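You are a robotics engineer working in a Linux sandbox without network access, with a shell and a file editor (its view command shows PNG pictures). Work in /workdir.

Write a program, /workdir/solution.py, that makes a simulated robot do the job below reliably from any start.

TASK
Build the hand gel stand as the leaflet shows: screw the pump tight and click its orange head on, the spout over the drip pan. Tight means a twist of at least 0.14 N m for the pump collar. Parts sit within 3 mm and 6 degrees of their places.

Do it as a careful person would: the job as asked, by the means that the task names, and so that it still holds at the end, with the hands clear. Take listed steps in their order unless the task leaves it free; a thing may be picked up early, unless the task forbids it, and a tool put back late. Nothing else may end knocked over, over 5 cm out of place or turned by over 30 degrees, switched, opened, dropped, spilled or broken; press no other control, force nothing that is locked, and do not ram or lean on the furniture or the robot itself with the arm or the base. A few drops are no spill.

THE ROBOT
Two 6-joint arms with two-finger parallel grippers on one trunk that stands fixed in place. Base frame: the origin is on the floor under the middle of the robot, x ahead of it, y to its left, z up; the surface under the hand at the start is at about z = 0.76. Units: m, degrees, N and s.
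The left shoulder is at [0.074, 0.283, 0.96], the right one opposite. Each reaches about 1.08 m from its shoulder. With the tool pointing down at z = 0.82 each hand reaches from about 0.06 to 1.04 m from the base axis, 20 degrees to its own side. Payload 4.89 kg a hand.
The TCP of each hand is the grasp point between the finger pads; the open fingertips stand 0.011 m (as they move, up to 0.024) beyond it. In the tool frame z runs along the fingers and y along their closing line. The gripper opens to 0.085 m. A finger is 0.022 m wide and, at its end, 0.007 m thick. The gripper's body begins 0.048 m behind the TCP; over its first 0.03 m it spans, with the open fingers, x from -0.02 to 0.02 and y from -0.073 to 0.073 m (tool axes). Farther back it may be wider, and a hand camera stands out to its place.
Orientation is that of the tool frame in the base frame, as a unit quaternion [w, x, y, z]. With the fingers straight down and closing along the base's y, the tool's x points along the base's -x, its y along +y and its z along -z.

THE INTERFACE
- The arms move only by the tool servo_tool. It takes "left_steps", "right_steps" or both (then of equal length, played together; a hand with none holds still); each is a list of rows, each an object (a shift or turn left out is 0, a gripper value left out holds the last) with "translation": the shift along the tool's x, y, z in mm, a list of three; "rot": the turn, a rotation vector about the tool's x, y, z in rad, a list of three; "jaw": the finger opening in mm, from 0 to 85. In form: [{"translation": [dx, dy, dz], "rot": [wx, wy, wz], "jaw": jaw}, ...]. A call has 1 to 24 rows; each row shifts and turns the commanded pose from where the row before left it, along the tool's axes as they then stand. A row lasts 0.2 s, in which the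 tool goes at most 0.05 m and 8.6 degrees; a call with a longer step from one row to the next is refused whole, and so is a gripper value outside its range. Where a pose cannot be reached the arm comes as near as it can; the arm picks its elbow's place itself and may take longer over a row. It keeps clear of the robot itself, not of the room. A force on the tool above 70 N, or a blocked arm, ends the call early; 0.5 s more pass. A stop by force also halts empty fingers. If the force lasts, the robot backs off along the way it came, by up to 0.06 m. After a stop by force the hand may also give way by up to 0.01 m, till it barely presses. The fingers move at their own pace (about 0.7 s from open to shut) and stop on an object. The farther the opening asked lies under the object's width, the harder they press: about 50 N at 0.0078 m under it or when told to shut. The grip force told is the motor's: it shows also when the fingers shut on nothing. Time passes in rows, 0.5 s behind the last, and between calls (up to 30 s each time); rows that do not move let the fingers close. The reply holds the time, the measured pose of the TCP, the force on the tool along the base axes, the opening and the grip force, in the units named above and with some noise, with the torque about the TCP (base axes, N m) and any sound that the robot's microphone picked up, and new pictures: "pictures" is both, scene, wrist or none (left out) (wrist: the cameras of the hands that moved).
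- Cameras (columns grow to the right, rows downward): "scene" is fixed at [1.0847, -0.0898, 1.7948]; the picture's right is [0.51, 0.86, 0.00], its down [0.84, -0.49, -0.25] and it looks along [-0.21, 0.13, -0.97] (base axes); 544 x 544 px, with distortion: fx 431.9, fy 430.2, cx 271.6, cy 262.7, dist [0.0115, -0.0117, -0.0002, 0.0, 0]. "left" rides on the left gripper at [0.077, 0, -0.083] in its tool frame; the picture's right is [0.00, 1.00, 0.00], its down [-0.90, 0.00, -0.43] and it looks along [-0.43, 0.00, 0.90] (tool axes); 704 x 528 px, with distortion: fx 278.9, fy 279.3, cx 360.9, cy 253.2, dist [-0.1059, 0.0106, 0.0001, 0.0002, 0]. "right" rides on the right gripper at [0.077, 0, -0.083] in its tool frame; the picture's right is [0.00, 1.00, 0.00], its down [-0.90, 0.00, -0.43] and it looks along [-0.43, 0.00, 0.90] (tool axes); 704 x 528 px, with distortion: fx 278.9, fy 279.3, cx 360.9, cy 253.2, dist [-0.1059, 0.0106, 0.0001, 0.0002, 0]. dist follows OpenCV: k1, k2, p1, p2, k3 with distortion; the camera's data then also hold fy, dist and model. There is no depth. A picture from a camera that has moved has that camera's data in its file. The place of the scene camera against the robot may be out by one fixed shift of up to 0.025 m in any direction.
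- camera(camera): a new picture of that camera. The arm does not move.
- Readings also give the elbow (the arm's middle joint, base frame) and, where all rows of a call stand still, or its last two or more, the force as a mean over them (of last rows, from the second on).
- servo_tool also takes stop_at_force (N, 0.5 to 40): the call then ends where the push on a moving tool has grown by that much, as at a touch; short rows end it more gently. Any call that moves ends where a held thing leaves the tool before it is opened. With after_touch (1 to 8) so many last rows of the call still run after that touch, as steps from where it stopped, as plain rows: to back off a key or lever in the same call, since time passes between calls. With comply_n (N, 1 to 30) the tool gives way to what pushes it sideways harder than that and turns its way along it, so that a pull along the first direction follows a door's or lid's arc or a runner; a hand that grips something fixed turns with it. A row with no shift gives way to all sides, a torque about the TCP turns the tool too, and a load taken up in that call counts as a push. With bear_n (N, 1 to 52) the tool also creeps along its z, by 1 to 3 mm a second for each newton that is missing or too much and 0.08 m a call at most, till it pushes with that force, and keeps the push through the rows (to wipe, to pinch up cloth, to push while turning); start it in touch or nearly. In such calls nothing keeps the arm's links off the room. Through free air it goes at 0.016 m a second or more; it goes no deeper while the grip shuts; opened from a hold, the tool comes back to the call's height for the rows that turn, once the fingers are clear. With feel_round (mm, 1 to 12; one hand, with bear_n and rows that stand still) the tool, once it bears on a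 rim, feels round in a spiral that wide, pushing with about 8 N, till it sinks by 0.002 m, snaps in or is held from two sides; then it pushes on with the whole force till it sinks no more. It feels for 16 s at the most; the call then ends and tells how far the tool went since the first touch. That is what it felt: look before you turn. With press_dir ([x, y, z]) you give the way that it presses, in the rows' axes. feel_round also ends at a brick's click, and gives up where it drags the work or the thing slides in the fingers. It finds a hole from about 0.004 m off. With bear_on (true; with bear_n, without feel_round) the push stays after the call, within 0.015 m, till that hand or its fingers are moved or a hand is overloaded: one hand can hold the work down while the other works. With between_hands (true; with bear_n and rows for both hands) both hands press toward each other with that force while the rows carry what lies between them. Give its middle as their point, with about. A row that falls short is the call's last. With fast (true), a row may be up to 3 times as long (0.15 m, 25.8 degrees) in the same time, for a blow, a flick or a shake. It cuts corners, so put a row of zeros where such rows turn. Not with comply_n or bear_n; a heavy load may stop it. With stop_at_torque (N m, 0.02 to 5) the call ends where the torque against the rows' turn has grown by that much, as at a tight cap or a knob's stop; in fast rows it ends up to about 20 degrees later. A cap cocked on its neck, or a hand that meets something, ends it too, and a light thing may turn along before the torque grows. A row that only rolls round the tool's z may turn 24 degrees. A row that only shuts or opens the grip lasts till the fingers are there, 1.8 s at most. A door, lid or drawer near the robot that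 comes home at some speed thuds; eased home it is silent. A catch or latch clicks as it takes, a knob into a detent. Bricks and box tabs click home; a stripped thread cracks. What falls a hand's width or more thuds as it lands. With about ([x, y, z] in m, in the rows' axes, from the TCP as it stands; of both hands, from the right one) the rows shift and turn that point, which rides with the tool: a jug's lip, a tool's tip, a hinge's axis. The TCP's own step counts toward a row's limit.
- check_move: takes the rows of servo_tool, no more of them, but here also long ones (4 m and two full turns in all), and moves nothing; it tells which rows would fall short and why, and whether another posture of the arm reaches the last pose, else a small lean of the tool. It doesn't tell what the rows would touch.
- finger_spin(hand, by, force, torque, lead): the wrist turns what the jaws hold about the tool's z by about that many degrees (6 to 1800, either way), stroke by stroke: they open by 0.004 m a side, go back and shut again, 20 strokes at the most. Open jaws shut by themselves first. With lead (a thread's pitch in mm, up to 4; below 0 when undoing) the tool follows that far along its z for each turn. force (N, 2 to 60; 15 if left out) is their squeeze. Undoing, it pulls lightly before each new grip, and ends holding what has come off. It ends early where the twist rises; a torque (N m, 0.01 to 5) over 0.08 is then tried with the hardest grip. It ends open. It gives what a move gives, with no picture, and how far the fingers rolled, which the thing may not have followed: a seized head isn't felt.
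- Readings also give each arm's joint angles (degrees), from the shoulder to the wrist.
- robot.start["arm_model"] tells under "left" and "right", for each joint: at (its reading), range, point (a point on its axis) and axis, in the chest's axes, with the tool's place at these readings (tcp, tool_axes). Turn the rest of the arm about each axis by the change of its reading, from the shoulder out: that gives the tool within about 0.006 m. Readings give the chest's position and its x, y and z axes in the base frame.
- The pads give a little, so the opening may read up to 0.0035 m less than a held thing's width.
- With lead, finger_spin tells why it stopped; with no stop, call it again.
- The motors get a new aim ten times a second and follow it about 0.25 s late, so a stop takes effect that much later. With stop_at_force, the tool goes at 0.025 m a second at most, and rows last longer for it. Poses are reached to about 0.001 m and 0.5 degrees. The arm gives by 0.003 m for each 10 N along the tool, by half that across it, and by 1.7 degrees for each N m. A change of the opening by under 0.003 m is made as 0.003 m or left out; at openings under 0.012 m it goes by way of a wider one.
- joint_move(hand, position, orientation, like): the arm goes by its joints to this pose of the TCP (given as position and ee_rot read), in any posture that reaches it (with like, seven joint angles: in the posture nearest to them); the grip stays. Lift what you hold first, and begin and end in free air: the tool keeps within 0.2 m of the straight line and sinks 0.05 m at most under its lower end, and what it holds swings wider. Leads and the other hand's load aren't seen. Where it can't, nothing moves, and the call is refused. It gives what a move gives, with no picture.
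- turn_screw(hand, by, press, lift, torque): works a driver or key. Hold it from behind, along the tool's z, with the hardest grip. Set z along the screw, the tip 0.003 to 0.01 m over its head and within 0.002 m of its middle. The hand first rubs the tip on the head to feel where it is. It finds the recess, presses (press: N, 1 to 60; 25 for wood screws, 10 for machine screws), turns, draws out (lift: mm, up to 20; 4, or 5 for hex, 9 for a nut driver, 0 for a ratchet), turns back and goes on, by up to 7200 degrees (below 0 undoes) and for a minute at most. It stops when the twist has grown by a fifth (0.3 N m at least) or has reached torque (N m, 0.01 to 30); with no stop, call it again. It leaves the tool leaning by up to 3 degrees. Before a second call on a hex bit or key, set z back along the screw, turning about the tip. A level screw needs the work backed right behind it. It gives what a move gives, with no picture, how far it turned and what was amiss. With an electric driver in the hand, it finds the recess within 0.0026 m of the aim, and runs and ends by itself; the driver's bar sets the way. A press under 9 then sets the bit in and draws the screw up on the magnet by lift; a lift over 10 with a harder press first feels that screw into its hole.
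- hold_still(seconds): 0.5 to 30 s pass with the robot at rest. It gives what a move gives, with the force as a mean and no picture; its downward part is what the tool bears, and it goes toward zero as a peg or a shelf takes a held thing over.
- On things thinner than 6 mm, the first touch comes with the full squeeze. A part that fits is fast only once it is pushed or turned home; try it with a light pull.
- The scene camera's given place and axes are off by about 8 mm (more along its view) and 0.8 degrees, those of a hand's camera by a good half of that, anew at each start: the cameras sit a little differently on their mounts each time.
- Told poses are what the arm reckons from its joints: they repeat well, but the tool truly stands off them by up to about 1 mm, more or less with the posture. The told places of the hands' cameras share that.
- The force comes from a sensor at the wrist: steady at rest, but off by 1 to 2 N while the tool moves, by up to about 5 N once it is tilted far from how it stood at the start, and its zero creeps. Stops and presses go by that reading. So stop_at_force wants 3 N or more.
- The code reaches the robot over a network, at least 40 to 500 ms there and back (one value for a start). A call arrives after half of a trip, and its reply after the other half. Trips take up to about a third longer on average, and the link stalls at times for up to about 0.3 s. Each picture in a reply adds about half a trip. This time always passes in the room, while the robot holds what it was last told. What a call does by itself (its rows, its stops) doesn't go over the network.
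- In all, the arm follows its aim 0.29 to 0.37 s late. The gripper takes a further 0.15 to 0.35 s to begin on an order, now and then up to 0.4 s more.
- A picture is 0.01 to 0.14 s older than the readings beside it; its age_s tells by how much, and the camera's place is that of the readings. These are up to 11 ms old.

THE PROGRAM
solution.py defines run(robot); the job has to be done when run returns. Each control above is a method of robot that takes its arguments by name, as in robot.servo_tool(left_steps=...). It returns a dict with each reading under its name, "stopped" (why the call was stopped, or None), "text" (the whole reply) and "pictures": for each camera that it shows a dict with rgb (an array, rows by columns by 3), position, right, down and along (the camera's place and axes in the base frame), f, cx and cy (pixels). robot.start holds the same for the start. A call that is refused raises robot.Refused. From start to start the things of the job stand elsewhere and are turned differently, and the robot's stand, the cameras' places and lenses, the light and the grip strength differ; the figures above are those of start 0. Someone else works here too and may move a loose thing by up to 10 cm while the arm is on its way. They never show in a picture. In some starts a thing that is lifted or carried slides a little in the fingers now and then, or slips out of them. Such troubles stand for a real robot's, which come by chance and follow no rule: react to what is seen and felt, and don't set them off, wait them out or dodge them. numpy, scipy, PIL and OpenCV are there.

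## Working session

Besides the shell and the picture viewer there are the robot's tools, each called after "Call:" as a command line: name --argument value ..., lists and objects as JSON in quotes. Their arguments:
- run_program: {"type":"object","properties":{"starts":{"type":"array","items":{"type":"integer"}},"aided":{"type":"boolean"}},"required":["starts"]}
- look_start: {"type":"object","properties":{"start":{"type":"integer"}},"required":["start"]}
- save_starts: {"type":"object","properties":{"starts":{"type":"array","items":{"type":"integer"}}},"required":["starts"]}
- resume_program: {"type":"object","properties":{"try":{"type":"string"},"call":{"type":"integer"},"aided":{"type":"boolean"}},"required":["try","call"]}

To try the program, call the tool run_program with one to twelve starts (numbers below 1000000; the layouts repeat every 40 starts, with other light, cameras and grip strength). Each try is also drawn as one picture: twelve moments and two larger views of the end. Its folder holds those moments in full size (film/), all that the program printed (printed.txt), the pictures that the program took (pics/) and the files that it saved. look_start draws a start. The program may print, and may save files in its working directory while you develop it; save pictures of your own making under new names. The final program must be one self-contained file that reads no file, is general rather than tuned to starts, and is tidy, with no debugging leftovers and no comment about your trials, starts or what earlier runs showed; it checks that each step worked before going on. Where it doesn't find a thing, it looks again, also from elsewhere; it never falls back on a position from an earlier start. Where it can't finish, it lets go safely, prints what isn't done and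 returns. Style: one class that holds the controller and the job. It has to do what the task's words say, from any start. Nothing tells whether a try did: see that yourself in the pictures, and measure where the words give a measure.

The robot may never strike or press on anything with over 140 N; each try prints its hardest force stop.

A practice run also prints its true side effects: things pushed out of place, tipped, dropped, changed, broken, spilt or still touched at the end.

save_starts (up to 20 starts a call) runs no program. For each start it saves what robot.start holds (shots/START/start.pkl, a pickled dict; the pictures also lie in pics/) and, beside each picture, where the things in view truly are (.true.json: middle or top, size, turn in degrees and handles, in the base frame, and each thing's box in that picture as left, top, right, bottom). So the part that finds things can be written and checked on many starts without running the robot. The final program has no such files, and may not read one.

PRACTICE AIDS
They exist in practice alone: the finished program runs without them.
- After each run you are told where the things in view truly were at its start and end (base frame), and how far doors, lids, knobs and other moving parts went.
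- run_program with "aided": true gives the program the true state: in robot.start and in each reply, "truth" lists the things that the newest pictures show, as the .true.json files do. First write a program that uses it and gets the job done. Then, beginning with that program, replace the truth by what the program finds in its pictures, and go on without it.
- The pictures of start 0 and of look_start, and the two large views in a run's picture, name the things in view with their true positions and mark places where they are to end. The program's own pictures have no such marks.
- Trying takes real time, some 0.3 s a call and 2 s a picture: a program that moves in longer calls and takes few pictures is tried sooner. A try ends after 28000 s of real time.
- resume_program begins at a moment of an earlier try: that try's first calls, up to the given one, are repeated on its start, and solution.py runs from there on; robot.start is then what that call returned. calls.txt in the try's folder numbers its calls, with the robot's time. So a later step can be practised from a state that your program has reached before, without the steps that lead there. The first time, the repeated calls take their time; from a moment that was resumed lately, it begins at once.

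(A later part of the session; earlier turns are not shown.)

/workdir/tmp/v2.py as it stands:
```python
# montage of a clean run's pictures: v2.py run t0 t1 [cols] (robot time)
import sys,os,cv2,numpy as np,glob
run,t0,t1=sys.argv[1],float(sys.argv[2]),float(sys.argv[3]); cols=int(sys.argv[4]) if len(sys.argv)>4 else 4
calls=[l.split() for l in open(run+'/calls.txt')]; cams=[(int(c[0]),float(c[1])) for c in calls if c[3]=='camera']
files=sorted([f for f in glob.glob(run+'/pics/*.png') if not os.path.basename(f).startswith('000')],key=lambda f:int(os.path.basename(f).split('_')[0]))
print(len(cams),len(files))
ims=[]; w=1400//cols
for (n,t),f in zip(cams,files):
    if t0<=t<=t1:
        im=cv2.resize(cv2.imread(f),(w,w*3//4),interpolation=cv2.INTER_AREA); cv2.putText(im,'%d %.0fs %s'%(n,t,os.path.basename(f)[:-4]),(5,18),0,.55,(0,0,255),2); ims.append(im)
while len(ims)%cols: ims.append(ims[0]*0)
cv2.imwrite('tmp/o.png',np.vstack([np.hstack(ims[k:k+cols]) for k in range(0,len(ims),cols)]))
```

View /workdir/tmp/o.png

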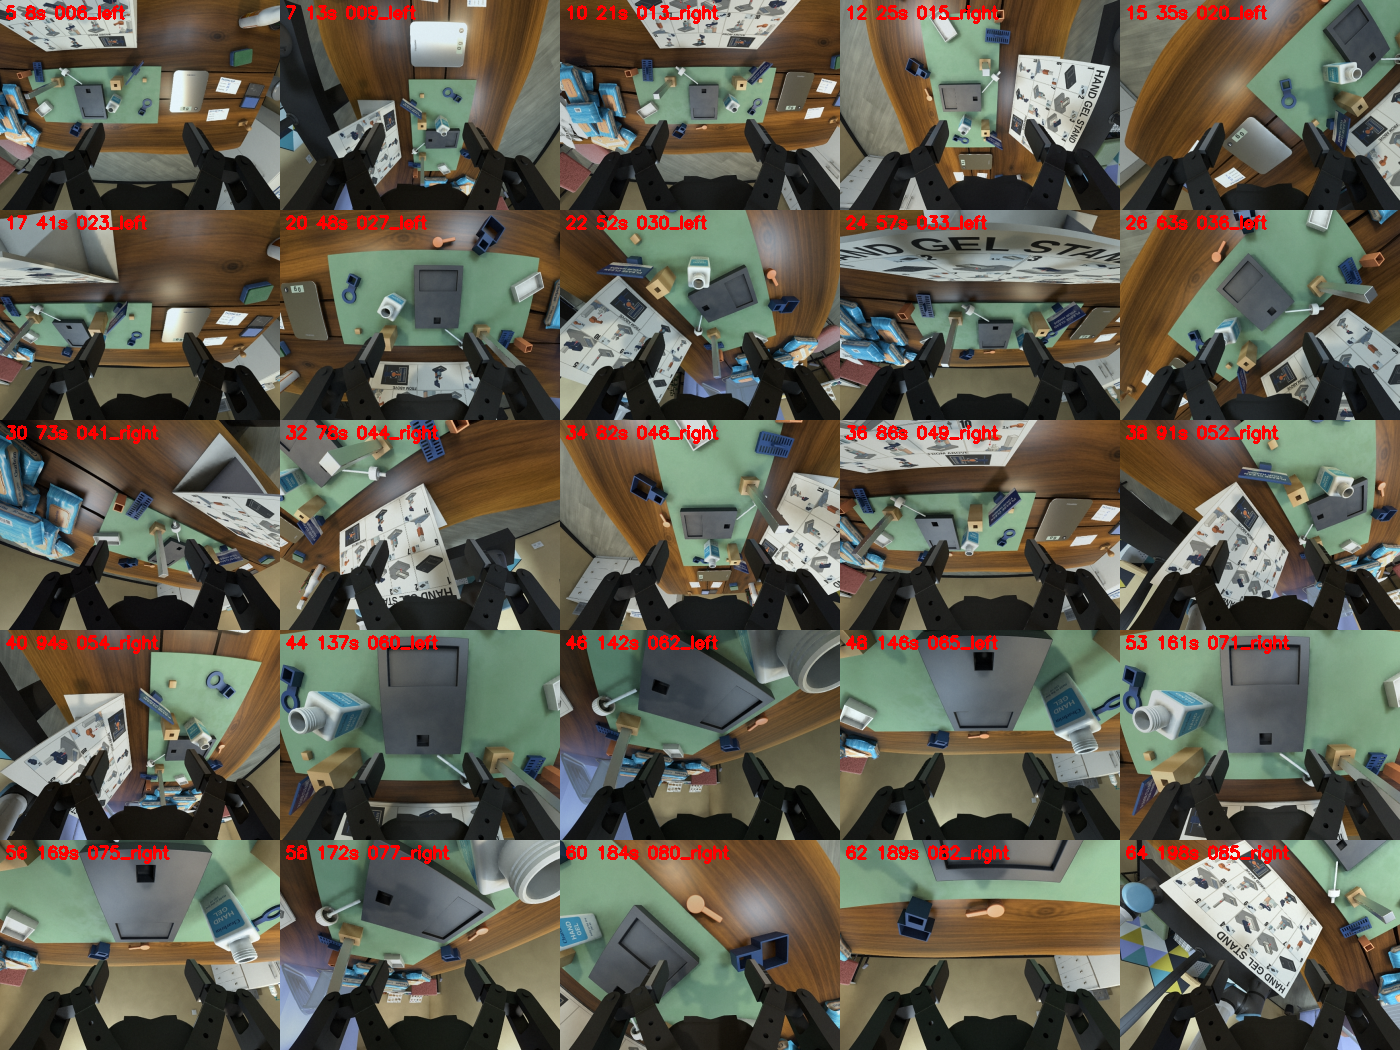

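```bash
cd /workdir; cat src/q_hand.py
```

```text
    # ------------------------------------------------------------------------------------------------ handling
    def come_in(self, side, tool, opening, distance=STAND_OFF):
        """Brings the open hand in front of a tool pose."""
        self.use(side)
        self.set_jaw(side, opening)
        self.travel(side, tool @ pose(-distance * Z))

    def reach(self, side, tool):
        """Goes the last stretch to a tool pose, feeling its way."""
        distance = apart(self.aim[side], tool)[0]
        self.line(side, tool @ pose((5 - distance) * Z), step=3, rest=0)
        stopped = self.line(side, tool, step=3, stop_at_force=6)
        if stopped and (short := apart(self.tool(side), tool)[0]) > 2.5:
            self.back_out(side, distance - short)
            raise RuntimeError('the fingers met something')

    def back_out(self, side, distance=STAND_OFF):
        self.line(side, self.aim[side] @ pose(-distance * Z), step=10)

    def nearest_arm(self, name):
        return 'left' if self.things[name][1, 3] > 0 else 'right'

    def make_room(self, name):
        other, way = self.obstruction(name)
        if other == 'leaflet':
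            self.slide_leaflet(way)
        else:
            self.put_aside(other)

    def measure_leaflet(self, side):
        T = self.things['leaflet']
        found = guess(SHAPES['leaflet'], T, (8, 8, 0.5, 0.2, 0.2, 2), pose(T[:3, 3]))
        fit_edges([found], self.inspect(side, 'leaflet', 2, (330,)), self.scenery('leaflet'), (10, 6, 4, 3))
        if found.match < 0.4:
            raise RuntimeError('the leaflet is not where it should be')
        self.things['leaflet'] = found.pose

    def slide_leaflet(self, way):
        """Takes the leaflet's stand by its top edge and slides it along the board, which gives an elbow room."""
        swept = [(SHAPES['easel'], self.leaflet_slid(some)) for some in (0, way)]
        for name in self.loose():
            gap = clearance(carry(self.things[name], SHAPES[name].balls), swept, floor=0).min()
            if gap < 8 and self.plan(name, aside=True):
                self.put_aside(name)
        self.measure_leaflet(self.nearest_arm('leaflet'))
        spots = twist(lattice(0, np.arange(-160, 161, 40), SHAPES['leaflet'].high[2], (-25, 0, 25), 0, 0))
        grips = (spots[:, None] @ turn(Z, (-90, 90)) @ DOWN).reshape(-1, 4, 4)
        tools = np.array([self.leaflet_slid(some) @ grips for some in np.linspace(0, way, 5)])
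        side, tool = self.easiest(np.r_[tools, tools @ pose(-STAND_OFF * Z)], 30, 'leaflet')
        self.come_in(side, tool, 30)
        self.reach(side, tool)
        self.set_jaw(side, 0)
        if self.gripping(side):
            along = self.things['board'][:3, 1]
            self.line(side, pose(way * along) @ tool, step=5, stop_at_force=20)
            self.things['leaflet'] = self.leaflet_slid((self.tool(side) - tool)[:3, 3] @ along)
        self.set_jaw(side, 30)
        self.back_out(side)
        self.measure_leaflet(side)

    def pick(self, name, aside=False):
        """Takes a part and lifts it."""
        leg, shape = self.plan(name, aside), SHAPES[name]
        side = leg.side if leg else self.nearest_arm(name)
        views = self.locate(side, name)
        leg = self.plan(name, aside)
        if not leg:
            self.make_room(name)
            raise RuntimeError(f'room had to be made for the {name}')
        if leg.side != side:
            side, views = leg.side, self.inspect(leg.side, name, 2)
        self.come_in(side, leg.start @ inv(leg.pose), opening_for(leg.width))
        last = [self.look(side)]
        fits = [guess(shape, leg.start, (1.5, 1.5, 0.4, 1.5, 1.5, 1.5)) for _ in range(2)]
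        for fit, some in zip(fits, (last, views + last)):
            fit_edges([fit], some, self.scenery(name), (3, 2, 2))
        if fits[0].match < 0.45:
            self.lose(name, leg.start)
            self.search(last)
            raise RuntimeError(f'the {name} has been moved')
        start = self.origins[name] = fits[1].pose
        self.picks[name][side, leg.width] += 1
        self.reach(side, start @ inv(leg.pose))
        self.set_jaw(side, leg.width - SQUEEZE)
        # The jaws centre the part between them, but leave it where it is along the pads.
        leg.pose = pose((inv(self.tool(side)) @ start @ inv(leg.pose))[:3, 3] * (1, 0, 1)) @ leg.pose
        self.held = leg
        del self.things[name]
        self.line(side, pose(self.lift(name, start) * Z) @ self.aim[side], step=6)
        self.check_hold(self.look(side))

    def check_hold(self, view):
        """Measures how the part sits between the fingers."""
        held, tool = self.held, self.tool(self.held.side)
        view = SimpleNamespace(**{**vars(view), 'carried': []})

        def fit(slide, doubt, spans):
            found = guess(SHAPES[held.name], tool @ twist(slide) @ held.pose, doubt, tool)
            fit_edges([found], [view], self.scenery(), spans)
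            return found

        def better(old, new, margin):
            return new if new.match > old.match + margin else old

        firm, loose = (0.5, 0.5, 0.5, 0.7, 1, 0.7), (3, 0.5, 3, 1, 8, 1)
        found = fit(np.zeros(6), firm, (4, 3, 2, 2))
        chance = 0.08 * np.sqrt(300 / np.clip(found.seen, 30, 300))  # a short edge fits more easily by chance
        found = better(found, fit(np.zeros(6), loose, (16, 10, 6, 3, 2, 2)), chance)
        if found.match < 0.66 and found.seen > 100:
            fits = [fit(slide, loose, (8, 5, 3, 2, 2)) for slide in SLIDES]
            found = better(found, max(fits, key=lambda slid: slid.match), 0.16)
        if found.match < 0.45:
            raise RuntimeError(f'the {held.name} does not sit in the hand as it should')
        held.pose = inv(tool) @ found.pose

    def let_go(self):
        held, self.held = self.held, None
        self.things[held.name] = self.tool(held.side) @ held.pose
        self.set_jaw(held.side, opening_for(held.width))
        self.back_out(held.side)

    def put_down(self, goal):
        """Sets the held part down at a pose."""
        held = self.held
        self.travel(held.side, pose(LIFT * Z) @ goal @ inv(held.pose))
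        with contextlib.suppress(RuntimeError):
            self.check_hold(self.look(held.side))
        tool = goal @ inv(held.pose)
        if not self.line(held.side, pose(5 * Z) @ tool, step=3, stop_at_force=5):
            self.line(held.side, pose(-8 * Z) @ tool, step=1, stop_at_force=4)
        self.let_go()

    def empty_hand(self):
        """After a step went wrong: puts down what is held.  What has slipped out is in its seat or lost."""
        held = self.held
        if held and self.gripping(held.side):
            grasp = np.array([(inv(held.pose), held.width, 0, False)], make_grasps(held.name).dtype)
            arm = list(SIDES).index(held.side)
            places = [self.rate(held.name, grasp, T) for T in self.resting_places(held.name) + [held.start]]
            best = min(places, key=lambda place: place.cost[arm, 0])
            self.put_down(best.tool[arm, 0] @ held.pose if np.isfinite(best.cost[arm, 0]) else held.start)
        elif held:
            self.held, self.things[held.name] = None, self.tool(held.side) @ held.pose
            if self.offset(held.name)[0] < 15:
                self.things[held.name] = self.seat(held.name)
                self.set_jaw(held.side, opening_for(held.width))
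                self.back_out(held.side)
            else:
                self.lose(held.name, self.things[held.name])
                self.line(held.side, pose(STAND_OFF * Z) @ self.aim[held.side], step=5, stop_at_force=10)

    # ------------------------------------------------------------------------------------------------- fitting
    def line_up(self):
        """Brings the held part over its seat, and measures it and what takes it.
        Returns the pose in which it has to pass each of its gates, taken down to the height of the seat."""
        held = self.held
        name, side, gates = held.name, held.side, PARTS[held.name].gates
        mates = [mate for mate, _ in gates]

        def hover():
            return pose((PARTS[name].rise + 14) * Z) @ self.seat_on(name, mates[0]) @ inv(held.pose)

        points, normals = [], []
        for mate, height in gates:
            shape, T = SHAPES[mate], self.things[mate]
            near = np.argsort(norm(apply(T, shape.skin) - apply(self.seat(name), height * Z), axis=1))[:300]
            points.append(apply(T, (shape.skin + shape.normal)[near]))
            normals.append(shape.normal[near] @ T[:3, :3].T)
        tools = pose(lattice((-60, -30, 0, 30, 60), (-60, -30, 0, 30, 60), (15, 45))) @ hover()
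        views = self.photograph(side, tools, np.concatenate(points), np.concatenate(normals), 2)
        if views:
            self.check_hold(views[-1])
            self.measure(mates, views)
        self.travel(side, hover())
        views.append(self.look(side))
        self.check_hold(views[-1])
        self.measure(mates, views)
        return [(self.seat_on(name, mate), height) for mate, height in gates]

    def height(self):
        """How far the held part is above its seat."""
        return (self.tool(self.held.side) @ self.held.pose - self.seat(self.held.name))[2, 3]

    def lower(self, gates, aside, floor, push):
        """Lowers the held part through its gates till it meets something: gently at each gate, firmly between."""
        held, height = self.held, self.height()
        for place, gate in gates + [(gates[-1][0], floor)]:
            for level, step, force in ((gate + 4, 2.5, max(push, 10)), (gate - 5, 0.7, push)):
                if level < height - 0.5:
                    height, tool = level, pose(aside + level * Z) @ place @ inv(held.pose)
                    if self.line(held.side, tool, step, stop_at_force=force):
                        return

    def pecks(self):
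        """Shifts with which to try the held part, the likeliest first.
        A long part swings between the pads, so that the place of its lower end is less sure along them."""
        held = self.held
        across = unit(self.tool(held.side)[:3, 1] * (1, 1, 0))
        length = inv(held.pose)[2, 3] - SHAPES[held.name].low[2]
        odds = norm(PECKS / (np.hypot(1, length / 75), 1, 1), axis=1)
        return PECKS[np.argsort(odds)[:np.sum(odds < 2.25)]] @ (np.cross(across, Z), across, Z)

    def insert(self):
        """Puts the held part in its seat; where it jams, tries again a little aside.  Tells whether it went in."""
        held, gates = self.held, self.line_up()
        side, (place, level) = held.side, gates[0]
        floor = 8 if held.name == 'head' else 0
        for count, aside in enumerate(self.pecks()):
            effort = min(count, 12)
            self.line(side, pose(aside + (level + 4) * Z) @ place @ inv(held.pose), step=3)
            self.settle(side)
            self.lower(gates, aside, floor, PARTS[held.name].push + effort / 3)
            height = self.height()
            if self.click_on() if held.name == 'head' else height < 3.5 + effort / 2:
                self.let_go()
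                return True
            place, gate = min([gate for gate in gates if gate[1] > height - 3] or gates[:1], key=lambda gate: gate[1])
            level = max(gate, height) if height > gate - 12 else height + 2
            self.line(side, pose((level + 4 - height) * Z) @ self.aim[side], step=2)
        self.line(side, pose((PARTS[held.name].rise + 20 - self.height()) * Z) @ self.aim[side], step=3)
        return False

    def press(self, side, limit):
        """Pushes the head down in small steps till it has clicked or the force is at the limit, and eases off.
        Tells how far the tool sank."""
        rest, top = self.force(side)[2], self.tool(side)[2, 3]
        for _ in range(25):
            done = self.clicked
            self.line(side, pose(-2.5 * Z) @ self.aim[side])
            self.clicked = done or 'snap' in str(self.state.get('heard'))
            if done or self.force(side)[2] - rest > limit or top - self.tool(side)[2, 3] > 12:
                break
        sunk = top - self.tool(side)[2, 3]
        for _ in range(8):
            push = self.force(side)[2] - rest
            if push > 3:
                self.line(side, pose(0.35 * push * Z) @ self.aim[side], step=3)
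        self.aim[side] = pose(self.tool(side)[:3, 3], self.aim[side][:3, :3])
        return sunk

    def click_on(self):
        """Pushes the held head onto the pump's stem as hard as the grip allows.  Tells whether the stem took it."""
        side = self.held.side
        self.set_jaw(side, 0)
        return self.press(side, min(self.state[side + '_finger_force'] - 4, 42)) > 2.5 or self.clicked

    def press_home(self):
        """Presses the head the rest of the way with the fingertips."""
        tilts = np.array([0, -10, 10, -20, 20])
        tips = turn(Y, tilts) @ pose(9 * np.outer(np.sign(tilts), X) - fingertip(0) * Z)
        side, tool = self.from_above(apply(self.things['head'], SHAPES['head'].high[2] * Z), 0, [], 'head', tips)
        self.come_in(side, tool, 0, CLOSE_OFF)
        self.line(side, pose(5 * Z) @ tool, step=3, stop_at_force=6)
        if self.line(side, pose(-6 * Z) @ tool, step=0.7, stop_at_force=4):
            self.press(side, 55)
        self.back_out(side, CLOSE_OFF)

    def aim_spout(self, name):
        """Tells whether the clicked head's spout points at the drip pan; if it does not, turns it there."""
        seat = self.things[name] = self.seat_on(name, 'pump')
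        views = self.inspect(self.working, name, 3)
        self.measure([], views)
        found = max((fit_part(SHAPES[name], T, views, self.scenery(name), rough)
                     for T in seat @ turn(Z, np.arange(-40, 41, 8.0)) for rough in (False, True)), key=evidence)
        if found.match < 0.6:
            raise RuntimeError('the head does not show on the pump')
        self.things[name], yaw = found.pose, untwist(inv(self.seat(name)) @ found.pose)[5]
        if abs(yaw) > 3:
            self.turn_head(-yaw)
        return abs(yaw) <= 3

    def turn_head(self, angle):
        """The bottle turns along to the end of its play before the head gives, so the hand goes too far and back."""
        grasps, T = make_grasps('head')[make_grasps('head')['firm']], self.things['head']
        rated = self.rate('head', grasps, T)
        arm, k = np.unravel_index((rated.cost + grasps['strain']).argmin(), rated.cost.shape)
        if np.isinf(rated.cost[arm, k]):
            raise RuntimeError('there is no room for a hand at the head')
        side, tool, width = list(SIDES)[arm], rated.tool[arm, k], grasps['width'][k]
        self.come_in(side, tool, opening_for(width))
        self.reach(side, tool)
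        self.set_jaw(side, width - SQUEEZE)
        far = angle + 5 * np.sign(angle)
        if not self.follow(side, T @ turn(Z, np.linspace(0, far, 20)) @ inv(T) @ tool, stop_at_torque=0.18):
            self.line(side, T @ turn(Z, angle) @ inv(T) @ tool)
        self.set_jaw(side, opening_for(width))
        self.back_out(side)

    def aim_at_collar(self, turns):
        """Picks the arm to take the pump's collar from above, and measures with it, since the arms differ a little.
        Returns the arm, its tool pose at the collar, and how far the bottle stands off the middle of its place."""
        def middle():
            return apply(self.things['foot'] @ PARTS['pump'].seat, (2 + fingertip(COLLAR)) * Z)

        side, tool = self.from_above(middle(), COLLAR + 10, turns, 'pump')
        self.measure(['bottle'], self.inspect(side, 'bottle', 3))
        shift = (self.seat_on('pump', 'bottle') - self.seat('pump'))[:3, 3]
        return side, pose(middle() + shift, tool[:3, :3]), shift

    def shift_bottle(self, side, goal):
        """Carries the bottle by the gripped collar, just clear of the foot, to this tool pose."""
        self.follow(side, [pose(1.5 * Z) @ goal])
        self.settle(side, 0.6)
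        self.follow(side, [goal])

    def screw(self, name):
        """Turns the pump's collar, stroke by stroke.  Tells whether the twist at the wrist shows that it is tight."""
        if self.tight:
            return True
        stroke, zeros = np.linspace(-35, 35, 21), []
        side, tool, shift = self.aim_at_collar(stroke[::4])
        path = tool @ turn(Z, stroke) @ pose(np.outer(stroke - stroke[0], Z) * PITCH / 360)
        self.come_in(side, path[0], COLLAR + 10, CLOSE_OFF)
        self.reach(side, path[0])
        for _ in range(16):
            zeros.append(self.state[side + '_ft_torque'][2])
            self.set_jaw(side, COLLAR - SQUEEZE - 1)
            if not self.gripping(side):
                break
            if self.follow(side, path[1:], stop_at_torque=0.06):
                self.tight = self.tighten(side, path, np.mean(zeros[-4:]))
            if self.tight:  # the twist has pushed the bottle to the end of its play
                self.shift_bottle(side, pose(tool[:3, 3] - shift, self.aim[side][:3, :3]) @ turn(Z, -4))
            self.set_jaw(side, COLLAR + 10)
            if self.tight:
                break
            self.line(side, path[0])
            self.settle(side)
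        self.back_out(side, CLOSE_OFF)
        self.things[name] = self.seat(name)
        return self.tight

    def tighten(self, side, path, zero):
        """Goes on along the stroke in small steps.  Tells whether the twist has become enough."""
        done = np.argmin([apart(self.tool(side), tool)[1] for tool in path])
        for tool in between(path[done], path[-1], np.linspace(0, 1, 2 * (len(path) - done) - 1)[1:]):
            self.follow(side, [tool])
            if self.state[side + '_ft_torque'][2] - zero > TIGHT:
                return True
        return False

    def centre(self, name):
        """Tells whether the bottle stands in the middle of its play; if it does not, shifts it there."""
        side, tool, shift = self.aim_at_collar([])
        if norm(shift) < 1.6:
            return True
        self.come_in(side, tool, COLLAR + 10, CLOSE_OFF)
        self.reach(side, tool)
        self.set_jaw(side, COLLAR - SQUEEZE)
        self.shift_bottle(side, pose(-shift) @ tool)
        self.set_jaw(side, COLLAR + 10)
        self.back_out(side, CLOSE_OFF)
        self.things[name] = self.seat(name)
        return False
```

```bash
cd /workdir; python tmp/v2.py runs/055_start151 195 400 4
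```

```text
468 468
```

View /workdir/tmp/o.png

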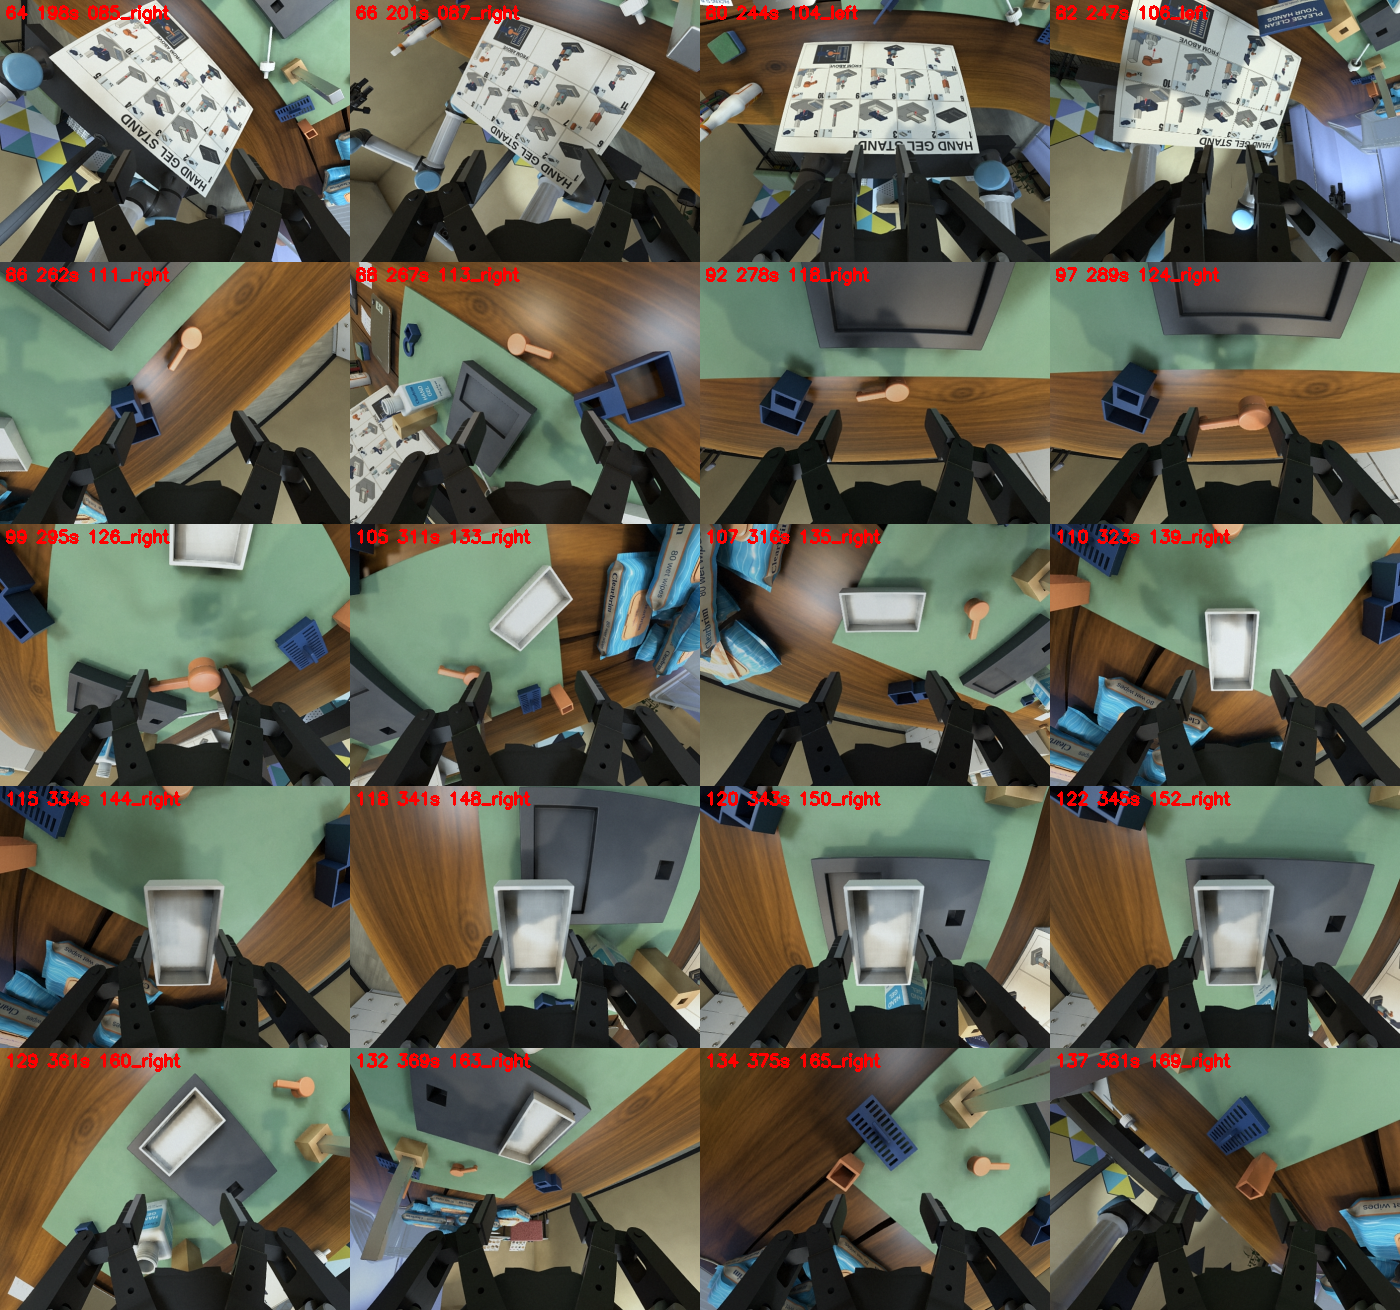

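```bash
cd /workdir; cat src/m_move.py; sed -n 1,290p src/a_model.py
```

```text
# --------------------------------------------------------------------------------------------------------- job
STAND_OFF = 50.0
CLOSE_OFF = 30.0
LIFT = 45.0
SQUEEZE = 2.5
TIGHT = 0.2
PECKS = 1.1 * lattice(range(-5, 6), range(-2, 3), 0)
NUDGES = pose(lattice((-2.5, 0, 2.5), (-2.5, 0, 2.5), 0))
SLIDES = lattice((-7, 0, 7), 0, (0, 6, 12), 0, (-10, 0, 10), 0)
TROUBLE = RuntimeError, ValueError, LookupError


class GelStand:
    """The controller and the job.  A step that fails raises an error, and is tried anew."""

    def __init__(self, robot):
        self.robot, self.state = robot, dict(robot.start)
        self.mounts = {side: np.zeros(6) for side in SIDES}
        self.greens = {side: np.log((115, 145, 118)) for side in SIDES}
        self.lenses = robot.start['pictures']
        self.aim = {side: self.tool(side) for side in SIDES}
        self.things = {}  # the pose of each thing whose place is known
        self.surveyed = False
        self.lost = {}  # each part that has to be looked for, with its last pose if it had one
        self.origins = {}  # where each part was last taken from
        self.unseen = None  # the height up to which there may be things that are not known
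        self.built = []
        self.picks = {name: collections.Counter() for name in PARTS}  # how often by which arm and across which width
        self.leaflet_home = None
        self.working = 'left'  # the arm that has the room above the table
        self.tight = False
        self.clicked = False
        self.held = None
        self.random = np.random.default_rng(0)

    # ------------------------------------------------------------------------------------------------ readings
    def command(self, control, **arguments):
        try:
            self.state = getattr(self.robot, control)(**arguments)
        except self.robot.Refused as refusal:
            raise RuntimeError(f'{control} was refused: {refusal}') from refusal
        return self.state

    def tool(self, side):
        rotation = Rotation.from_quat(np.roll(self.state[side + '_ee_rot'], -1)).as_matrix()
        return pose(1000 * np.array(self.state[side + '_position']), rotation)

    def angles(self, side):
        return np.delete(self.state[side + '_joint angles'], 2)

    def gap(self, side):
        return float(np.clip(1000 * self.state[side + '_finger_gap'], 0, 85))

    def gripping(self, side):
        return self.state[side + '_finger_force'] > 4 and self.gap(side) > 1

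    def force(self, side):
        return np.array(self.state.get(side + '_mean force') or self.state[side + '_wrist_force'])

    def load(self, side):
        """Balls that cover the hand and what it holds, in the tool frame."""
        balls = hand_balls(self.gap(side))
        if self.held and self.held.side == side:
            return np.r_[balls, carry(self.held.pose, SHAPES[self.held.name].balls)]
        return balls

    def loose(self):
        return [name for name in PARTS if name in self.things and name not in self.built]

    def scenery(self, *without):
        """The known things, as (shape, pose)."""
        return [(SHAPES[name], T) for name, T in self.things.items() if name not in without]

    def obstacles(self, *without):
        """All on the table that an arm has to keep clear of."""
        found = self.scenery(*without)
        found += [(SHAPES[room], self.things[name]) for name, room in (('board', 'beside'), ('leaflet', 'easel'))
                  if name in self.things and name not in without]
        return found + ([(SHAPES['unseen room'], pose(self.unseen * Z))] if self.unseen else [])

    # -------------------------------------------------------------------------------------------------- motion
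    def follow(self, side, path, jaw=None, rest=3, **options):
        """Moves the tool through poses, a row for each, and lets it come to rest.  Tells what stopped it."""
        rows, aims = [], [self.aim[side]]
        for goal in path:
            step = untwist(inv(aims[-1]) @ goal)
            shift, rot = step[:3].round(1), np.radians(step[3:]).round(3)
            rows.append({'translation': shift.tolist(), 'rot': rot.tolist()})
            aims.append(aims[-1] @ twist(np.r_[shift, np.degrees(rot)]))
        rows, aims = rows + [{} for _ in range(rest)], aims + aims[-1:] * rest
        if jaw is not None:
            rows[0]['jaw'] = float(jaw)
        for first in range(0, len(rows), 24):
            reply = self.command('servo_tool', **{side + '_steps': rows[first:first + 24]}, **options)
            stopped = reply['stopped'] or ('out of reach' if 'out of reach' in reply['text'] else None)
            self.aim[side] = aims[min(first + 24, len(rows))]
            if stopped:  # the rows go on from where the tool stands; its turn is read less finely than it is set
                tool = self.tool(side)
                steady = apart(tool, self.aim[side])[1] < 0.7
                self.aim[side] = pose(tool[:3, 3], self.aim[side][:3, :3]) if steady else tool
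            if self.held and not self.gripping(self.held.side):
                raise RuntimeError(f'the {self.held.name} is not in the hand')
            if stopped:
                return stopped
        return None

    def line(self, side, goal, step=20.0, **options):
        length, angle = apart(self.aim[side], goal)
        count = int(max(length / step, angle / 6)) + 1
        return self.follow(side, between(self.aim[side], goal, np.arange(1, count + 1) / count), **options)

    def settle(self, side, within=0.8):
        """In free air: takes out what the tool stands off its aim."""
        goal = self.aim[side]
        for _ in range(2):
            length, angle = apart(self.tool(side), goal)
            if length > within or angle > 0.6:
                self.aim[side] = self.tool(side) if angle > 0.6 else pose(self.tool(side)[:3, 3], goal[:3, :3])
                self.line(side, goal)

    def set_jaw(self, side, opening):
        self.follow(side, [], jaw=opening, rest=3)

    def route(self, side, goal):
        """A free way for the arm to a tool pose, or None: straight pieces in joint space, by way of higher poses."""
        ends = np.array([self.tool(side), goal])
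        inward = unit((np.array([60, -420 * SIDES[side], 0]) - ends[:, :3, 3]) * (1, 1, 0))
        vias = [pose(up * Z + back * inward) @ ends for up in (50, 110, 190, 280) for back in (0, 120)]
        vias += [ends @ pose(-60 * Z), pose(lattice((450, 650), (-250, 0, 250), 1200)) @ DOWN]
        nodes = np.r_[[self.angles(side), joints(side, goal)], joints(side, np.concatenate(vias))]
        if np.isnan(nodes[1, 0]):
            return None
        balls = self.load(side)
        obstacles = self.obstacles() + [(SHAPES['hand room'], self.tool(other)) for other in SIDES if other != side]

        def probe(q):
            return forward(side, q)[0], room_at(side, q, balls, obstacles).min(1)

        at_ends = probe(nodes[:2])[1]
        if at_ends[1] < 0:
            return None
        for wanted, extra in ((22, 0), (12, 20), (5, 40)):
            strays = nodes[self.random.integers(0, 2, extra)]
            strays += self.random.normal((0, -12, 0, 0, 0, 0), (15, 12, 15, 30, 25, 60), (extra, 6))
            q = np.r_[nodes, np.clip(strays, JOINT_LOW, JOINT_HIGH)]
            q = q[~np.isnan(q[:, 0])]
            q = q[(probe(q)[1] > wanted) | (np.arange(len(q)) < 2)]
            lengths = norm((q[:, None] - q) * (2, 2, 1.5, 1, 1, 0.5), axis=2) + 8
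            pieces = {}
            while True:
                total, before = dijkstra(lengths, indices=0, return_predecessors=True)
                if np.isinf(total[1]):
                    break
                way = [1]
                while way[0]:
                    way.insert(0, before[way[0]])
                for a, b in zip(way, way[1:]):
                    if (a, b) not in pieces:
                        count = int(abs((q[a] - q[b]) * (1, 1, 0.8, 0.5, 0.5, 0.3)).max() / 0.6) + 2
                        tools, room = pieces[a, b] = probe(np.linspace(q[a], q[b], count))
                        away = norm(tools[:, None, :3, 3] - ends[:, :3, 3], axis=2)
                        if (room < np.minimum((at_ends - 1.5 + 0.15 * away).min(1), wanted)).any():
                            lengths[a, b] = lengths[b, a] = np.inf
                            break
                else:
                    return [pieces[pair] for pair in zip(way, way[1:])]
        return None

    def travel(self, side, goal, way=None):
        """Takes the tool to a pose along a free way, the slower the nearer it comes to things."""
        path, way = [], way or self.route(side, goal)
        if not way:
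            raise RuntimeError(f'there is no free way for the {side} arm')
        for tools, room in way:
            steps = inv(tools[:-1]) @ tools[1:]
            turned = np.degrees(Rotation.from_matrix(steps[:, :3, :3]).magnitude())
            pace = np.clip(room[1:] / 30, 0.3, 1)
            effort = np.r_[0, np.cumsum(np.maximum(norm(steps[:, :3, 3], axis=1) / 42, turned / 7.5) / pace + 1e-6)]
            marks = np.interp(np.linspace(0, effort[-1], int(effort[-1]) + 2)[1:], effort, np.arange(len(tools)))
            for mark in marks:
                k = min(int(mark), len(steps) - 1)
                path.append(between(tools[k], tools[k + 1], mark - k))
            path.append(tools[-1])
        stopped = self.follow(side, path, rest=2)
        if stopped or max(apart(self.tool(side), goal)) > 12:
            self.aim[side] = self.tool(side)
            raise RuntimeError(f'the {side} arm did not get through: {stopped}')
        self.settle(side, 1.5)

    def park(self, side):
        goal = pose((400, -560 * SIDES[side], 1200)) @ DOWN
        if apart(self.tool(side), goal)[0] > 20:
            self.travel(side, goal)

    def use(self, side):
        """Gives an arm the room above the table."""
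        self.working = side
        for other in SIDES:
            if other != side:
                self.park(other)
"""Builds the hand gel stand: finds the parts with the cameras, fits them in the leaflet's order, screws the pump
tight and clicks its head on.  Lengths are in mm, angles in degrees, poses are 4 x 4 matrices in the base frame."""
import collections
import contextlib
import functools
import itertools
from types import SimpleNamespace

import cv2
import numpy as np
from numpy.linalg import inv, norm
from scipy.ndimage import gaussian_filter1d, map_coordinates
from scipy.sparse.csgraph import dijkstra
from scipy.spatial.transform import Rotation

# ---------------------------------------------------------------------------------------------------- geometry
X, Y, Z = np.eye(3)


def pose(position=(0, 0, 0), rotation=np.eye(3)):
    position, rotation = np.asarray(position, float), np.asarray(rotation, float)
    T = np.zeros(np.broadcast_shapes(position.shape[:-1], rotation.shape[:-2]) + (4, 4))
    T[..., :3, :3], T[..., :3, 3], T[..., 3, 3] = rotation, position, 1
    return T


def twist(step):
    """The pose for a shift (first three numbers) and a rotation vector (last three)."""
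    step = np.asarray(step, float)
    rotation = Rotation.from_rotvec(step[..., 3:].reshape(-1, 3), degrees=True).as_matrix()
    return pose(step[..., :3], rotation.reshape(step.shape[:-1] + (3, 3)))


def untwist(T):
    return np.r_[T[:3, 3], Rotation.from_matrix(T[:3, :3]).as_rotvec(degrees=True)]


def turn(axis, angle):
    return twist(np.multiply.outer(angle, np.r_[0, 0, 0, axis]))


def apply(T, points):
    points = np.asarray(points, float)
    if points.ndim == 1:
        return T[..., :3, :3] @ points + T[..., :3, 3]
    return points @ T[..., :3, :3].swapaxes(-1, -2) + T[..., None, :3, 3]


def unit(vector):
    vector = np.asarray(vector, float)
    return vector / np.maximum(norm(vector, axis=-1, keepdims=True), 1e-9)


def angle_between(a, b):
    return np.degrees(np.arccos(np.clip((unit(a) * unit(b)).sum(-1), -1, 1)))


def align(way, goal):
    """The smallest turn that brings one direction onto another."""
    axis = np.cross(way, goal)
    return turn(unit(axis) if norm(axis) > 1e-6 else X, angle_between(way, goal))


def apart(A, B):
    """Distance and angle between two poses."""
    step = untwist(inv(A) @ B)
    return norm(step[:3]), norm(step[3:])


def between(A, B, shares):
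    step = untwist(inv(A) @ B)
    return A @ twist(np.multiply.outer(shares, step))


def lattice(*axes):
    return np.array(list(itertools.product(*map(np.atleast_1d, axes))), float).reshape(-1, len(axes))


# ------------------------------------------------------------------------------------------------------ shapes
NAVY, ORANGE, WHITE, GREEN, LABEL, GREY, PLAIN, HOLE = range(8)
TABLE = 760.0
BOARD = 10.5


def block(x, y, z, colour, kind='box'):
    """One piece of a shape.  A span is (from, to), or a half width."""
    spans = [(-s, s) if np.isscalar(s) else sorted(s) for s in (x, y, z)]
    return SimpleNamespace(spans=spans, colour=colour, kind=kind)


def disc(radius, z, colour, x=0, y=0):
    return block((x - radius, x + radius), (y - radius, y + radius), z, colour, 'round')


def inside(shape, points):
    q = (points[:, None] - shape.centre) / shape.half
    within = (abs(q) < 1).all(2) & (~shape.round | (q[..., 0] ** 2 + q[..., 1] ** 2 < 1))
    return within[:, shape.solid].any(1) & ~within[:, shape.colour == HOLE].any(1)


def distance(shape, points):
    """Distance of points from the shape, whose small holes count as filled."""
    nearest = np.full(len(points), np.inf)
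    for k in np.flatnonzero(shape.solid | ((shape.colour == HOLE) & (shape.half[:, 0] > 20))):
        x, y, z = abs(points - shape.centre[k]).T
        a, b, c = shape.half[k]
        x, y = (np.hypot(x, y) - a, np.full_like(y, -1e3)) if shape.round[k] else (x - a, y - b)
        if shape.solid[k]:
            outer = np.sqrt(np.maximum(x, 0) ** 2 + np.maximum(y, 0) ** 2 + np.maximum(z - c, 0) ** 2)
            nearest = np.minimum(nearest, outer + np.minimum(np.maximum(np.maximum(x, y), z - c), 0))
        else:
            nearest = np.maximum(nearest, np.minimum(-np.maximum(x, y), points[:, 2] - shape.centre[k, 2] + c))
    return nearest


def hidden(shape, eye, points):
    """Which points the shape hides from the eye (all in the shape's frame)."""
    length = norm(points - eye, axis=1)
    half = shape.half + np.where(shape.colour == HOLE, 0.1, -0.1)[:, None]
    start = (eye - shape.centre) / half
    way = ((points - eye) / length[:, None] + 1e-12)[:, None] / half
    low, high = (-1 - start) / way, (1 - start) / way
    enter, leave = np.minimum(low, high).max(2), np.maximum(low, high).min(2)
    a = way[..., 0] ** 2 + way[..., 1] ** 2
    b = way[..., 0] * start[:, 0] + way[..., 1] * start[:, 1]
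    root = np.sqrt(np.maximum(b * b - a * (start[:, 0] ** 2 + start[:, 1] ** 2 - 1), 0))
    enter = np.maximum(np.where(shape.round, np.maximum(enter, (-b - root) / a), enter), 0)
    leave = np.minimum(np.where(shape.round, np.minimum(leave, (root - b) / a), leave), length[:, None] - 0.6)
    hit = leave[:, shape.solid] > enter[:, shape.solid] + 1e-3
    for k in np.flatnonzero(shape.colour == HOLE):
        hit &= (enter[:, [k]] > enter[:, shape.solid]) | (leave[:, [k]] < leave[:, shape.solid])
    return hit.any(1)


def make_shape(pieces, spacing=2.0):
    """A solid made of boxes and upright cylinders, with points along its edges and on its surface."""
    spans = np.array([p.spans for p in pieces], float)
    shape = SimpleNamespace(centre=spans.mean(2), half=np.ptp(spans, axis=2) / 2,
                            colour=np.array([p.colour for p in pieces]),
                            round=np.array([p.kind == 'round' for p in pieces]),
                            paint=np.array([p.kind == 'paint' for p in pieces]))
    shape.solid = (shape.colour != HOLE) & ~shape.paint
    shape.tint = LABEL if LABEL in shape.colour else shape.colour[0]
    shape.low, shape.high = spans[shape.solid, :, 0].min(0), spans[shape.solid, :, 1].max(0)
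    shape.middle, shape.radius = (shape.low + shape.high) / 2, norm(shape.high - shape.low) / 2
    edges, skin = [], []
    for k, (centre, half) in enumerate(zip(shape.centre, shape.half)):
        fine = [np.linspace(-1, 1, int(2 * h / spacing) + 2)[1:-1] for h in half]
        coarse = [np.linspace(-1, 1, 2 * int(h / spacing + 1) + 1)[1::2] for h in half]
        if shape.round[k]:
            a = np.linspace(0, 2 * np.pi, max(8, int(2 * np.pi * half[0] / spacing)), endpoint=False)
            rim = np.c_[np.cos(a), np.sin(a), 0 * a]
            lines = [(rim + side * Z, np.cross(Z, rim), rim) for side in (-1, 1)]
            faces = [(rim[::2] + z * Z, rim[::2]) for z in coarse[2]]
            lid = lattice(coarse[0], coarse[1], 0)
            faces += [(lid[norm(lid, axis=1) < 1] + side * Z, side * Z) for side in (-1, 1)]
        else:
            lines = [(np.roll(lattice(fine[i], (-1, 1), (-1, 1)), i, 1), np.roll(X, i), np.roll(Y, i))
                     for i in range(3)]
            faces = [(np.roll(lattice(side, coarse[i - 2], coarse[i - 1]), i, 1), side * np.roll(X, i))
                     for i in range(3) for side in (-1, 1)]
        for spot, along, across in lines:
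            spot = centre + spot * half
            filled = sum(inside(shape, spot + 0.1 * (i * across + j * np.cross(along, across))).astype(int)
                         for i in (-1, 1) for j in (-1, 1))
            keep = (filled % 2 == 1) | (shape.paint[k] & (filled == 2))
            edges.append(np.c_[spot, along + 0 * spot][keep])
        for spot, normal in faces if shape.solid[k] else ():
            spot = centre + spot * half
            keep = inside(shape, spot - 0.1 * normal) & ~inside(shape, spot + 0.1 * normal)
            skin.append(np.c_[spot, normal + 0 * spot, np.full(len(spot), shape.colour[k])][keep])
    shape.edge, shape.edge_way = np.hsplit(np.concatenate(edges), 2)
    skin = np.concatenate(skin)
    shape.skin, shape.normal, shape.skin_colour = skin[:, :3], skin[:, 3:6], skin[:, 6].astype(int)
    for k in np.flatnonzero(shape.paint):
        shape.skin_colour[(abs(shape.skin - shape.centre[k]) < shape.half[k] + 0.01).all(1)] = shape.colour[k]
    shape.balls = np.c_[shape.skin[::6], np.full(len(shape.skin[::6]), 3.0)]
    return shape


# The parts stand as they do when built in: z is up and x points from the post to the drip pan.
SHAPES = {
    'foot': make_shape([block((-26, 160), 67.9, (2, 24), GREY), block(10.5, 10.5, (5, 24), HOLE),
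                        block((88.7, 147.3), 53.2, (17, 24), HOLE)], 3),
    'pan': make_shape([block(27.9, 51.9, (0, 3.4), GREY)]
                      + [block((25.2 * s, 27.9 * s), 51.9, (3.4, 20.3), GREY) for s in (-1, 1)]
                      + [block(25.2, (49.2 * s, 51.9 * s), (3.4, 20.3), GREY) for s in (-1, 1)]),
    'grid': make_shape([block(24, 47.9, (10, 13), NAVY), block(2, 15.5, (13, 28.6), NAVY)]
                       + [block(22, (43.6 * s, 46.1 * s), (0, 10), NAVY) for s in (-1, 1)]
                       + [block((6 * s, 19 * s), (y - 2, y + 2), (10, 13), HOLE)
                          for s in (-1, 1) for y in range(-40, 41, 8)]),
    'post': make_shape([block(9.6, 9.6, (0, 190), GREY)]),
    'cradle': make_shape([block((-14.8, 29), 14.8, (0, 29.5), NAVY), block((28.2, 83.8), 27.9, (0, 29.5), NAVY),
                          block(10.5, 10.5, (0, 29.5), HOLE), block((31, 81), 25, (0, 29.5), HOLE)]),
    'sleeve': make_shape([block(13.7, 13.7, (0, 55.9), ORANGE), block(10.5, 10.5, (0, 55.9), HOLE)]),
    'bottle': make_shape([block(24, 19.3, (3, 83.2), WHITE), block(19.3, 24, (3, 83.2), WHITE)]
                         + [disc(4.7, (3, 83.2), WHITE, x, y) for x in (-19.3, 19.3) for y in (-19.3, 19.3)]
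                         + [block(19.3, 19.3, (0, 3), WHITE), disc(13, (3, 100.6), WHITE),
                            disc(13.5, (100.6, 110.1), WHITE), disc(9.8, (20, 110.1), HOLE),
                            block(19.2, 24, (32.3, 77.2), LABEL, 'paint'),
                            block(24, 19.2, (32.3, 77.2), LABEL, 'paint')]),
    'ring': make_shape([block(14.8, 14.8, (0, 19.6), NAVY), block((14.8, 40), 12, (0, 5.7), NAVY),
                        disc(24, (0, 5.7), NAVY, 56), block(10.5, 10.5, (0, 19.6), HOLE),
                        disc(14.3, (0, 5.7), HOLE, 56)]),
    'pump': make_shape([disc(16.9, (0, 18.9), WHITE), disc(7.8, (18.9, 23.3), WHITE), disc(5, (23.3, 40.5), WHITE),
                        disc(2.5, (-79.4, 0), WHITE)]),
    'head': make_shape([disc(13, (0, 11.7), ORANGE), disc(14.2, (11.7, 18.4), ORANGE),
                        block((10, 49.5), 4.6, (12.4, 17.5), ORANGE), block((43.5, 49.5), 3.5, (7.2, 12.4), ORANGE)]),
    'sign': make_shape([block(14.8, 14.8, (0, 25.6), NAVY), block(2.5, 54.7, (25.6, 88.9), NAVY),
                        block(2.5, 54.7, (25.6, 41.2), WHITE, 'paint')]),
    # The board carries the post's holder and two wooden blocks.
    'board': make_shape([block(154.5, 339.5, (0, BOARD), GREEN), block((-117, -73), (-172, -128), (BOARD, 40.3), PLAIN),
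                         block((-115, -75), (130, 170), (BOARD, 96.5), PLAIN),
                         block((-104, -86), (256, 274), (BOARD, 24), PLAIN)], 5),
    'leaflet': make_shape([block(1, 210, (0, 297), WHITE)], 6),
    # Room to keep out of.  Beyond the board's ends stand a scale and a spray bottle, and packs of wipes and a tub.
    'beside': make_shape([block((-115, 55), (370, 590), (0, 18), PLAIN), block((-118, 58), (367, 593), (0, 21), PLAIN),
                          block((-500, -250), (630, 900), (0, 290), PLAIN), block(250, (620, 900), (0, 50), PLAIN),
                          block((-110, 400), (-740, -420), (0, 60), PLAIN),
                          block((-220, 400), (-740, -465), (0, 155), PLAIN),
                          block(600, (-1300, -740), (0, 330), PLAIN)], 200),
    'easel': make_shape([block((-back, 2), 214, (-5, top), PLAIN)
                         for back, top in ((175, 115), (115, 195), (55, 265), (10, 302))], 50),
    'unseen room': make_shape([block((330, 1500), 1500, (-500, 0), PLAIN)], 400),
    'hand room': make_shape([block((-80, 110), 90, (-330, 30), PLAIN)], 50),
}


def symmetries(count, over=None):
    """Turns that leave a part as it was: so many about its z and, with a height, also end over end."""
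    turns = list(turn(Z, np.arange(count) * 360 / count))
    return np.array(turns + ([T @ pose(over * Z) @ turn(X, 180) for T in turns] if over else []))


def part(seat, gates, same, rests, grips, carrying=(), push=4):
    """seat: its place in the foot's frame.  gates: what it slips into or over on its way down, and how far above the
    seat.  same: its symmetries.  rests: which of its directions can point up as it lies about.  grips: closing axis,
    width and points to pinch.  carrying: more grips, which only serve to put it elsewhere.  push: the force, in N,
    with which it may be pushed through a gate."""
    return SimpleNamespace(seat=pose(seat), gates=gates, rise=gates[0][1], same=same, rests=unit(rests), push=push,
                           grips=[(axis, width, spot, firm) for some, firm in ((grips, True), (carrying, False))
                                  for axis, width, spots in some for spot in spots])


def radial(width, spots, angles):
    """Grips on something round and upright, with the closing axis turned from y by each of the angles."""
    return [(turn(Z, angle)[:3, 1], width, spots) for angle in angles]


# In the leaflet's order.
PARTS = {
    'pan': part((118, 0, 17.7), [('foot', 7)], symmetries(2), [Z, -Z, X, Y],
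                [(X, 55.8, lattice(0, (-30, 0, 30), (12, 16))), (X, 2.7, lattice(26.5, (-24, 24), 14)),
                 (Y, 2.7, lattice((-13, -5, 5, 13), 50.5, 14))], [(Z, 20.3, lattice(0, (-45, 45), 10.2))]),
    'grid': part((118, 0, 21.5), [('pan', 17), ('pan', 7)], symmetries(2), [Z, (0.58, 0, -0.82), (0.98, 0, 0.2)],
                 [(X, 4, lattice(0, (-6, 0, 6), 22.5)), (Y, 31, lattice(0, 0, 23))],
                 [(X, 48, lattice(0, (-30, 0, 30), 11.5)), (Y, 2.5, lattice((-15, 15), 44.85, (-3, 3)))]),
    'post': part((0, 0, 5), [('foot', 19)], symmetries(4, 190), [Z, X],
                 [(X, 19.8, lattice(0, 0, (95, 130, 155, 172)))]),
    'cradle': part((0, 0, 24.4), [('post', 171), ('foot', 0)], symmetries(1, 29.5), [Z, (0.29, 0.96, 0)],
                   [(Y, 29.6, lattice((-6, 4, 14), 0, (15, 22))), (Y, 55.8, lattice((42, 56, 70), 0, (13, 20))),
                    (X, 2.8, lattice(82.4, (-8, 0, 8), (17, 25)))]),
    'sleeve': part((0, 0, 54.2), [('post', 141), ('foot', 0)], symmetries(4, 55.9), [Z, X],
                   [(X, 27.4, lattice(0, (-8, 0, 8), (20, 32, 44)))], [(Z, 55.9, lattice(0, 0, 28))]),
    'bottle': part((56, 0, 24), [('cradle', 29)], symmetries(4), [Z, X],
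                   [(X, 48, lattice(0, (-10, 0, 10), (45, 58, 72)))] + radial(27, lattice(0, 0, 97), (0, 30, 60)),
                   push=13),
    'ring': part((0, 0, 110.8), [('post', 85), ('bottle', 23)], symmetries(1),
                 [Z, (-0.21, 0, -0.98), (0.13, 0.99, 0), (0.13, -0.99, 0), X],
                 [(Y, 29.6, lattice((-7, 0, 7), 0, (11, 15))), (X, 29.6, lattice(0, (-5, 5), 15))]
                 + radial(48, lattice(56, 0, 7), (-30, 0, 30)),
                 [(Z, 19.6, lattice(0, 0, 9.8)), (Z, 5.7, lattice(56, (-17, 17), 2.85))]),
    'pump': part((56, 0, 125), [('bottle', 90), ('bottle', 9)], symmetries(24), [X],
                 [(X, 33.8, lattice(0, (-4, 0, 4), (7, 10.5, 14)))],
                 [(X, 10, lattice(0, 0, 37)), (X, 5, lattice(0, 0, (-20, -40)))]),
    'head': part((56, 0, 150), [('pump', 10)], symmetries(1), [Z, -Z, (-0.2, 0.97, 0.1), (-0.2, -0.97, 0.1)],
                 radial(28.4, lattice(0, 0, (10, 14)), (-20, 0, 20)),  # at wider angles a pad pushes the spout aside
                 radial(28.4, lattice(0, 0, (10, 14)), (-40, 40)) + radial(26, lattice(0, 0, (1, 4)), (-78, 78))
                 + radial(63.6, lattice(18, 0, (9, 11, 13)), (-78, 78))
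                 + [(Y, 9.2, lattice(32, 0, 15)), (Z, 18.4, lattice(0, 0, 9.2))]),
    'sign': part((0, 0, 173.6), [('post', 22)], symmetries(2), [Z, (0.98, 0, -0.19), (0, 0.54, 0.84)],
                 [(X, 5, lattice(0, (-40, 0, 40), (60, 78))), (Y, 29.6, lattice((-8, 0, 8), 0, (6, 12, 18))),
                  (X, 29.6, lattice(0, (-6, 0, 6), (12, 18)))]),
}
PLAINEST_FIRST = ('cradle', 'sign', 'bottle', 'grid', 'ring', 'pan', 'pump', 'sleeve', 'head', 'post')
ALL_ROUND = unit([way for way in lattice(*[range(-2, 3)] * 3) if abs(way).max() == 2 and way.sum() % 2 == 0])
HOLDER = pose((-95, -150, 11))
COLLAR = 33.8
PITCH = 3.0
THREAD = 6.0
```

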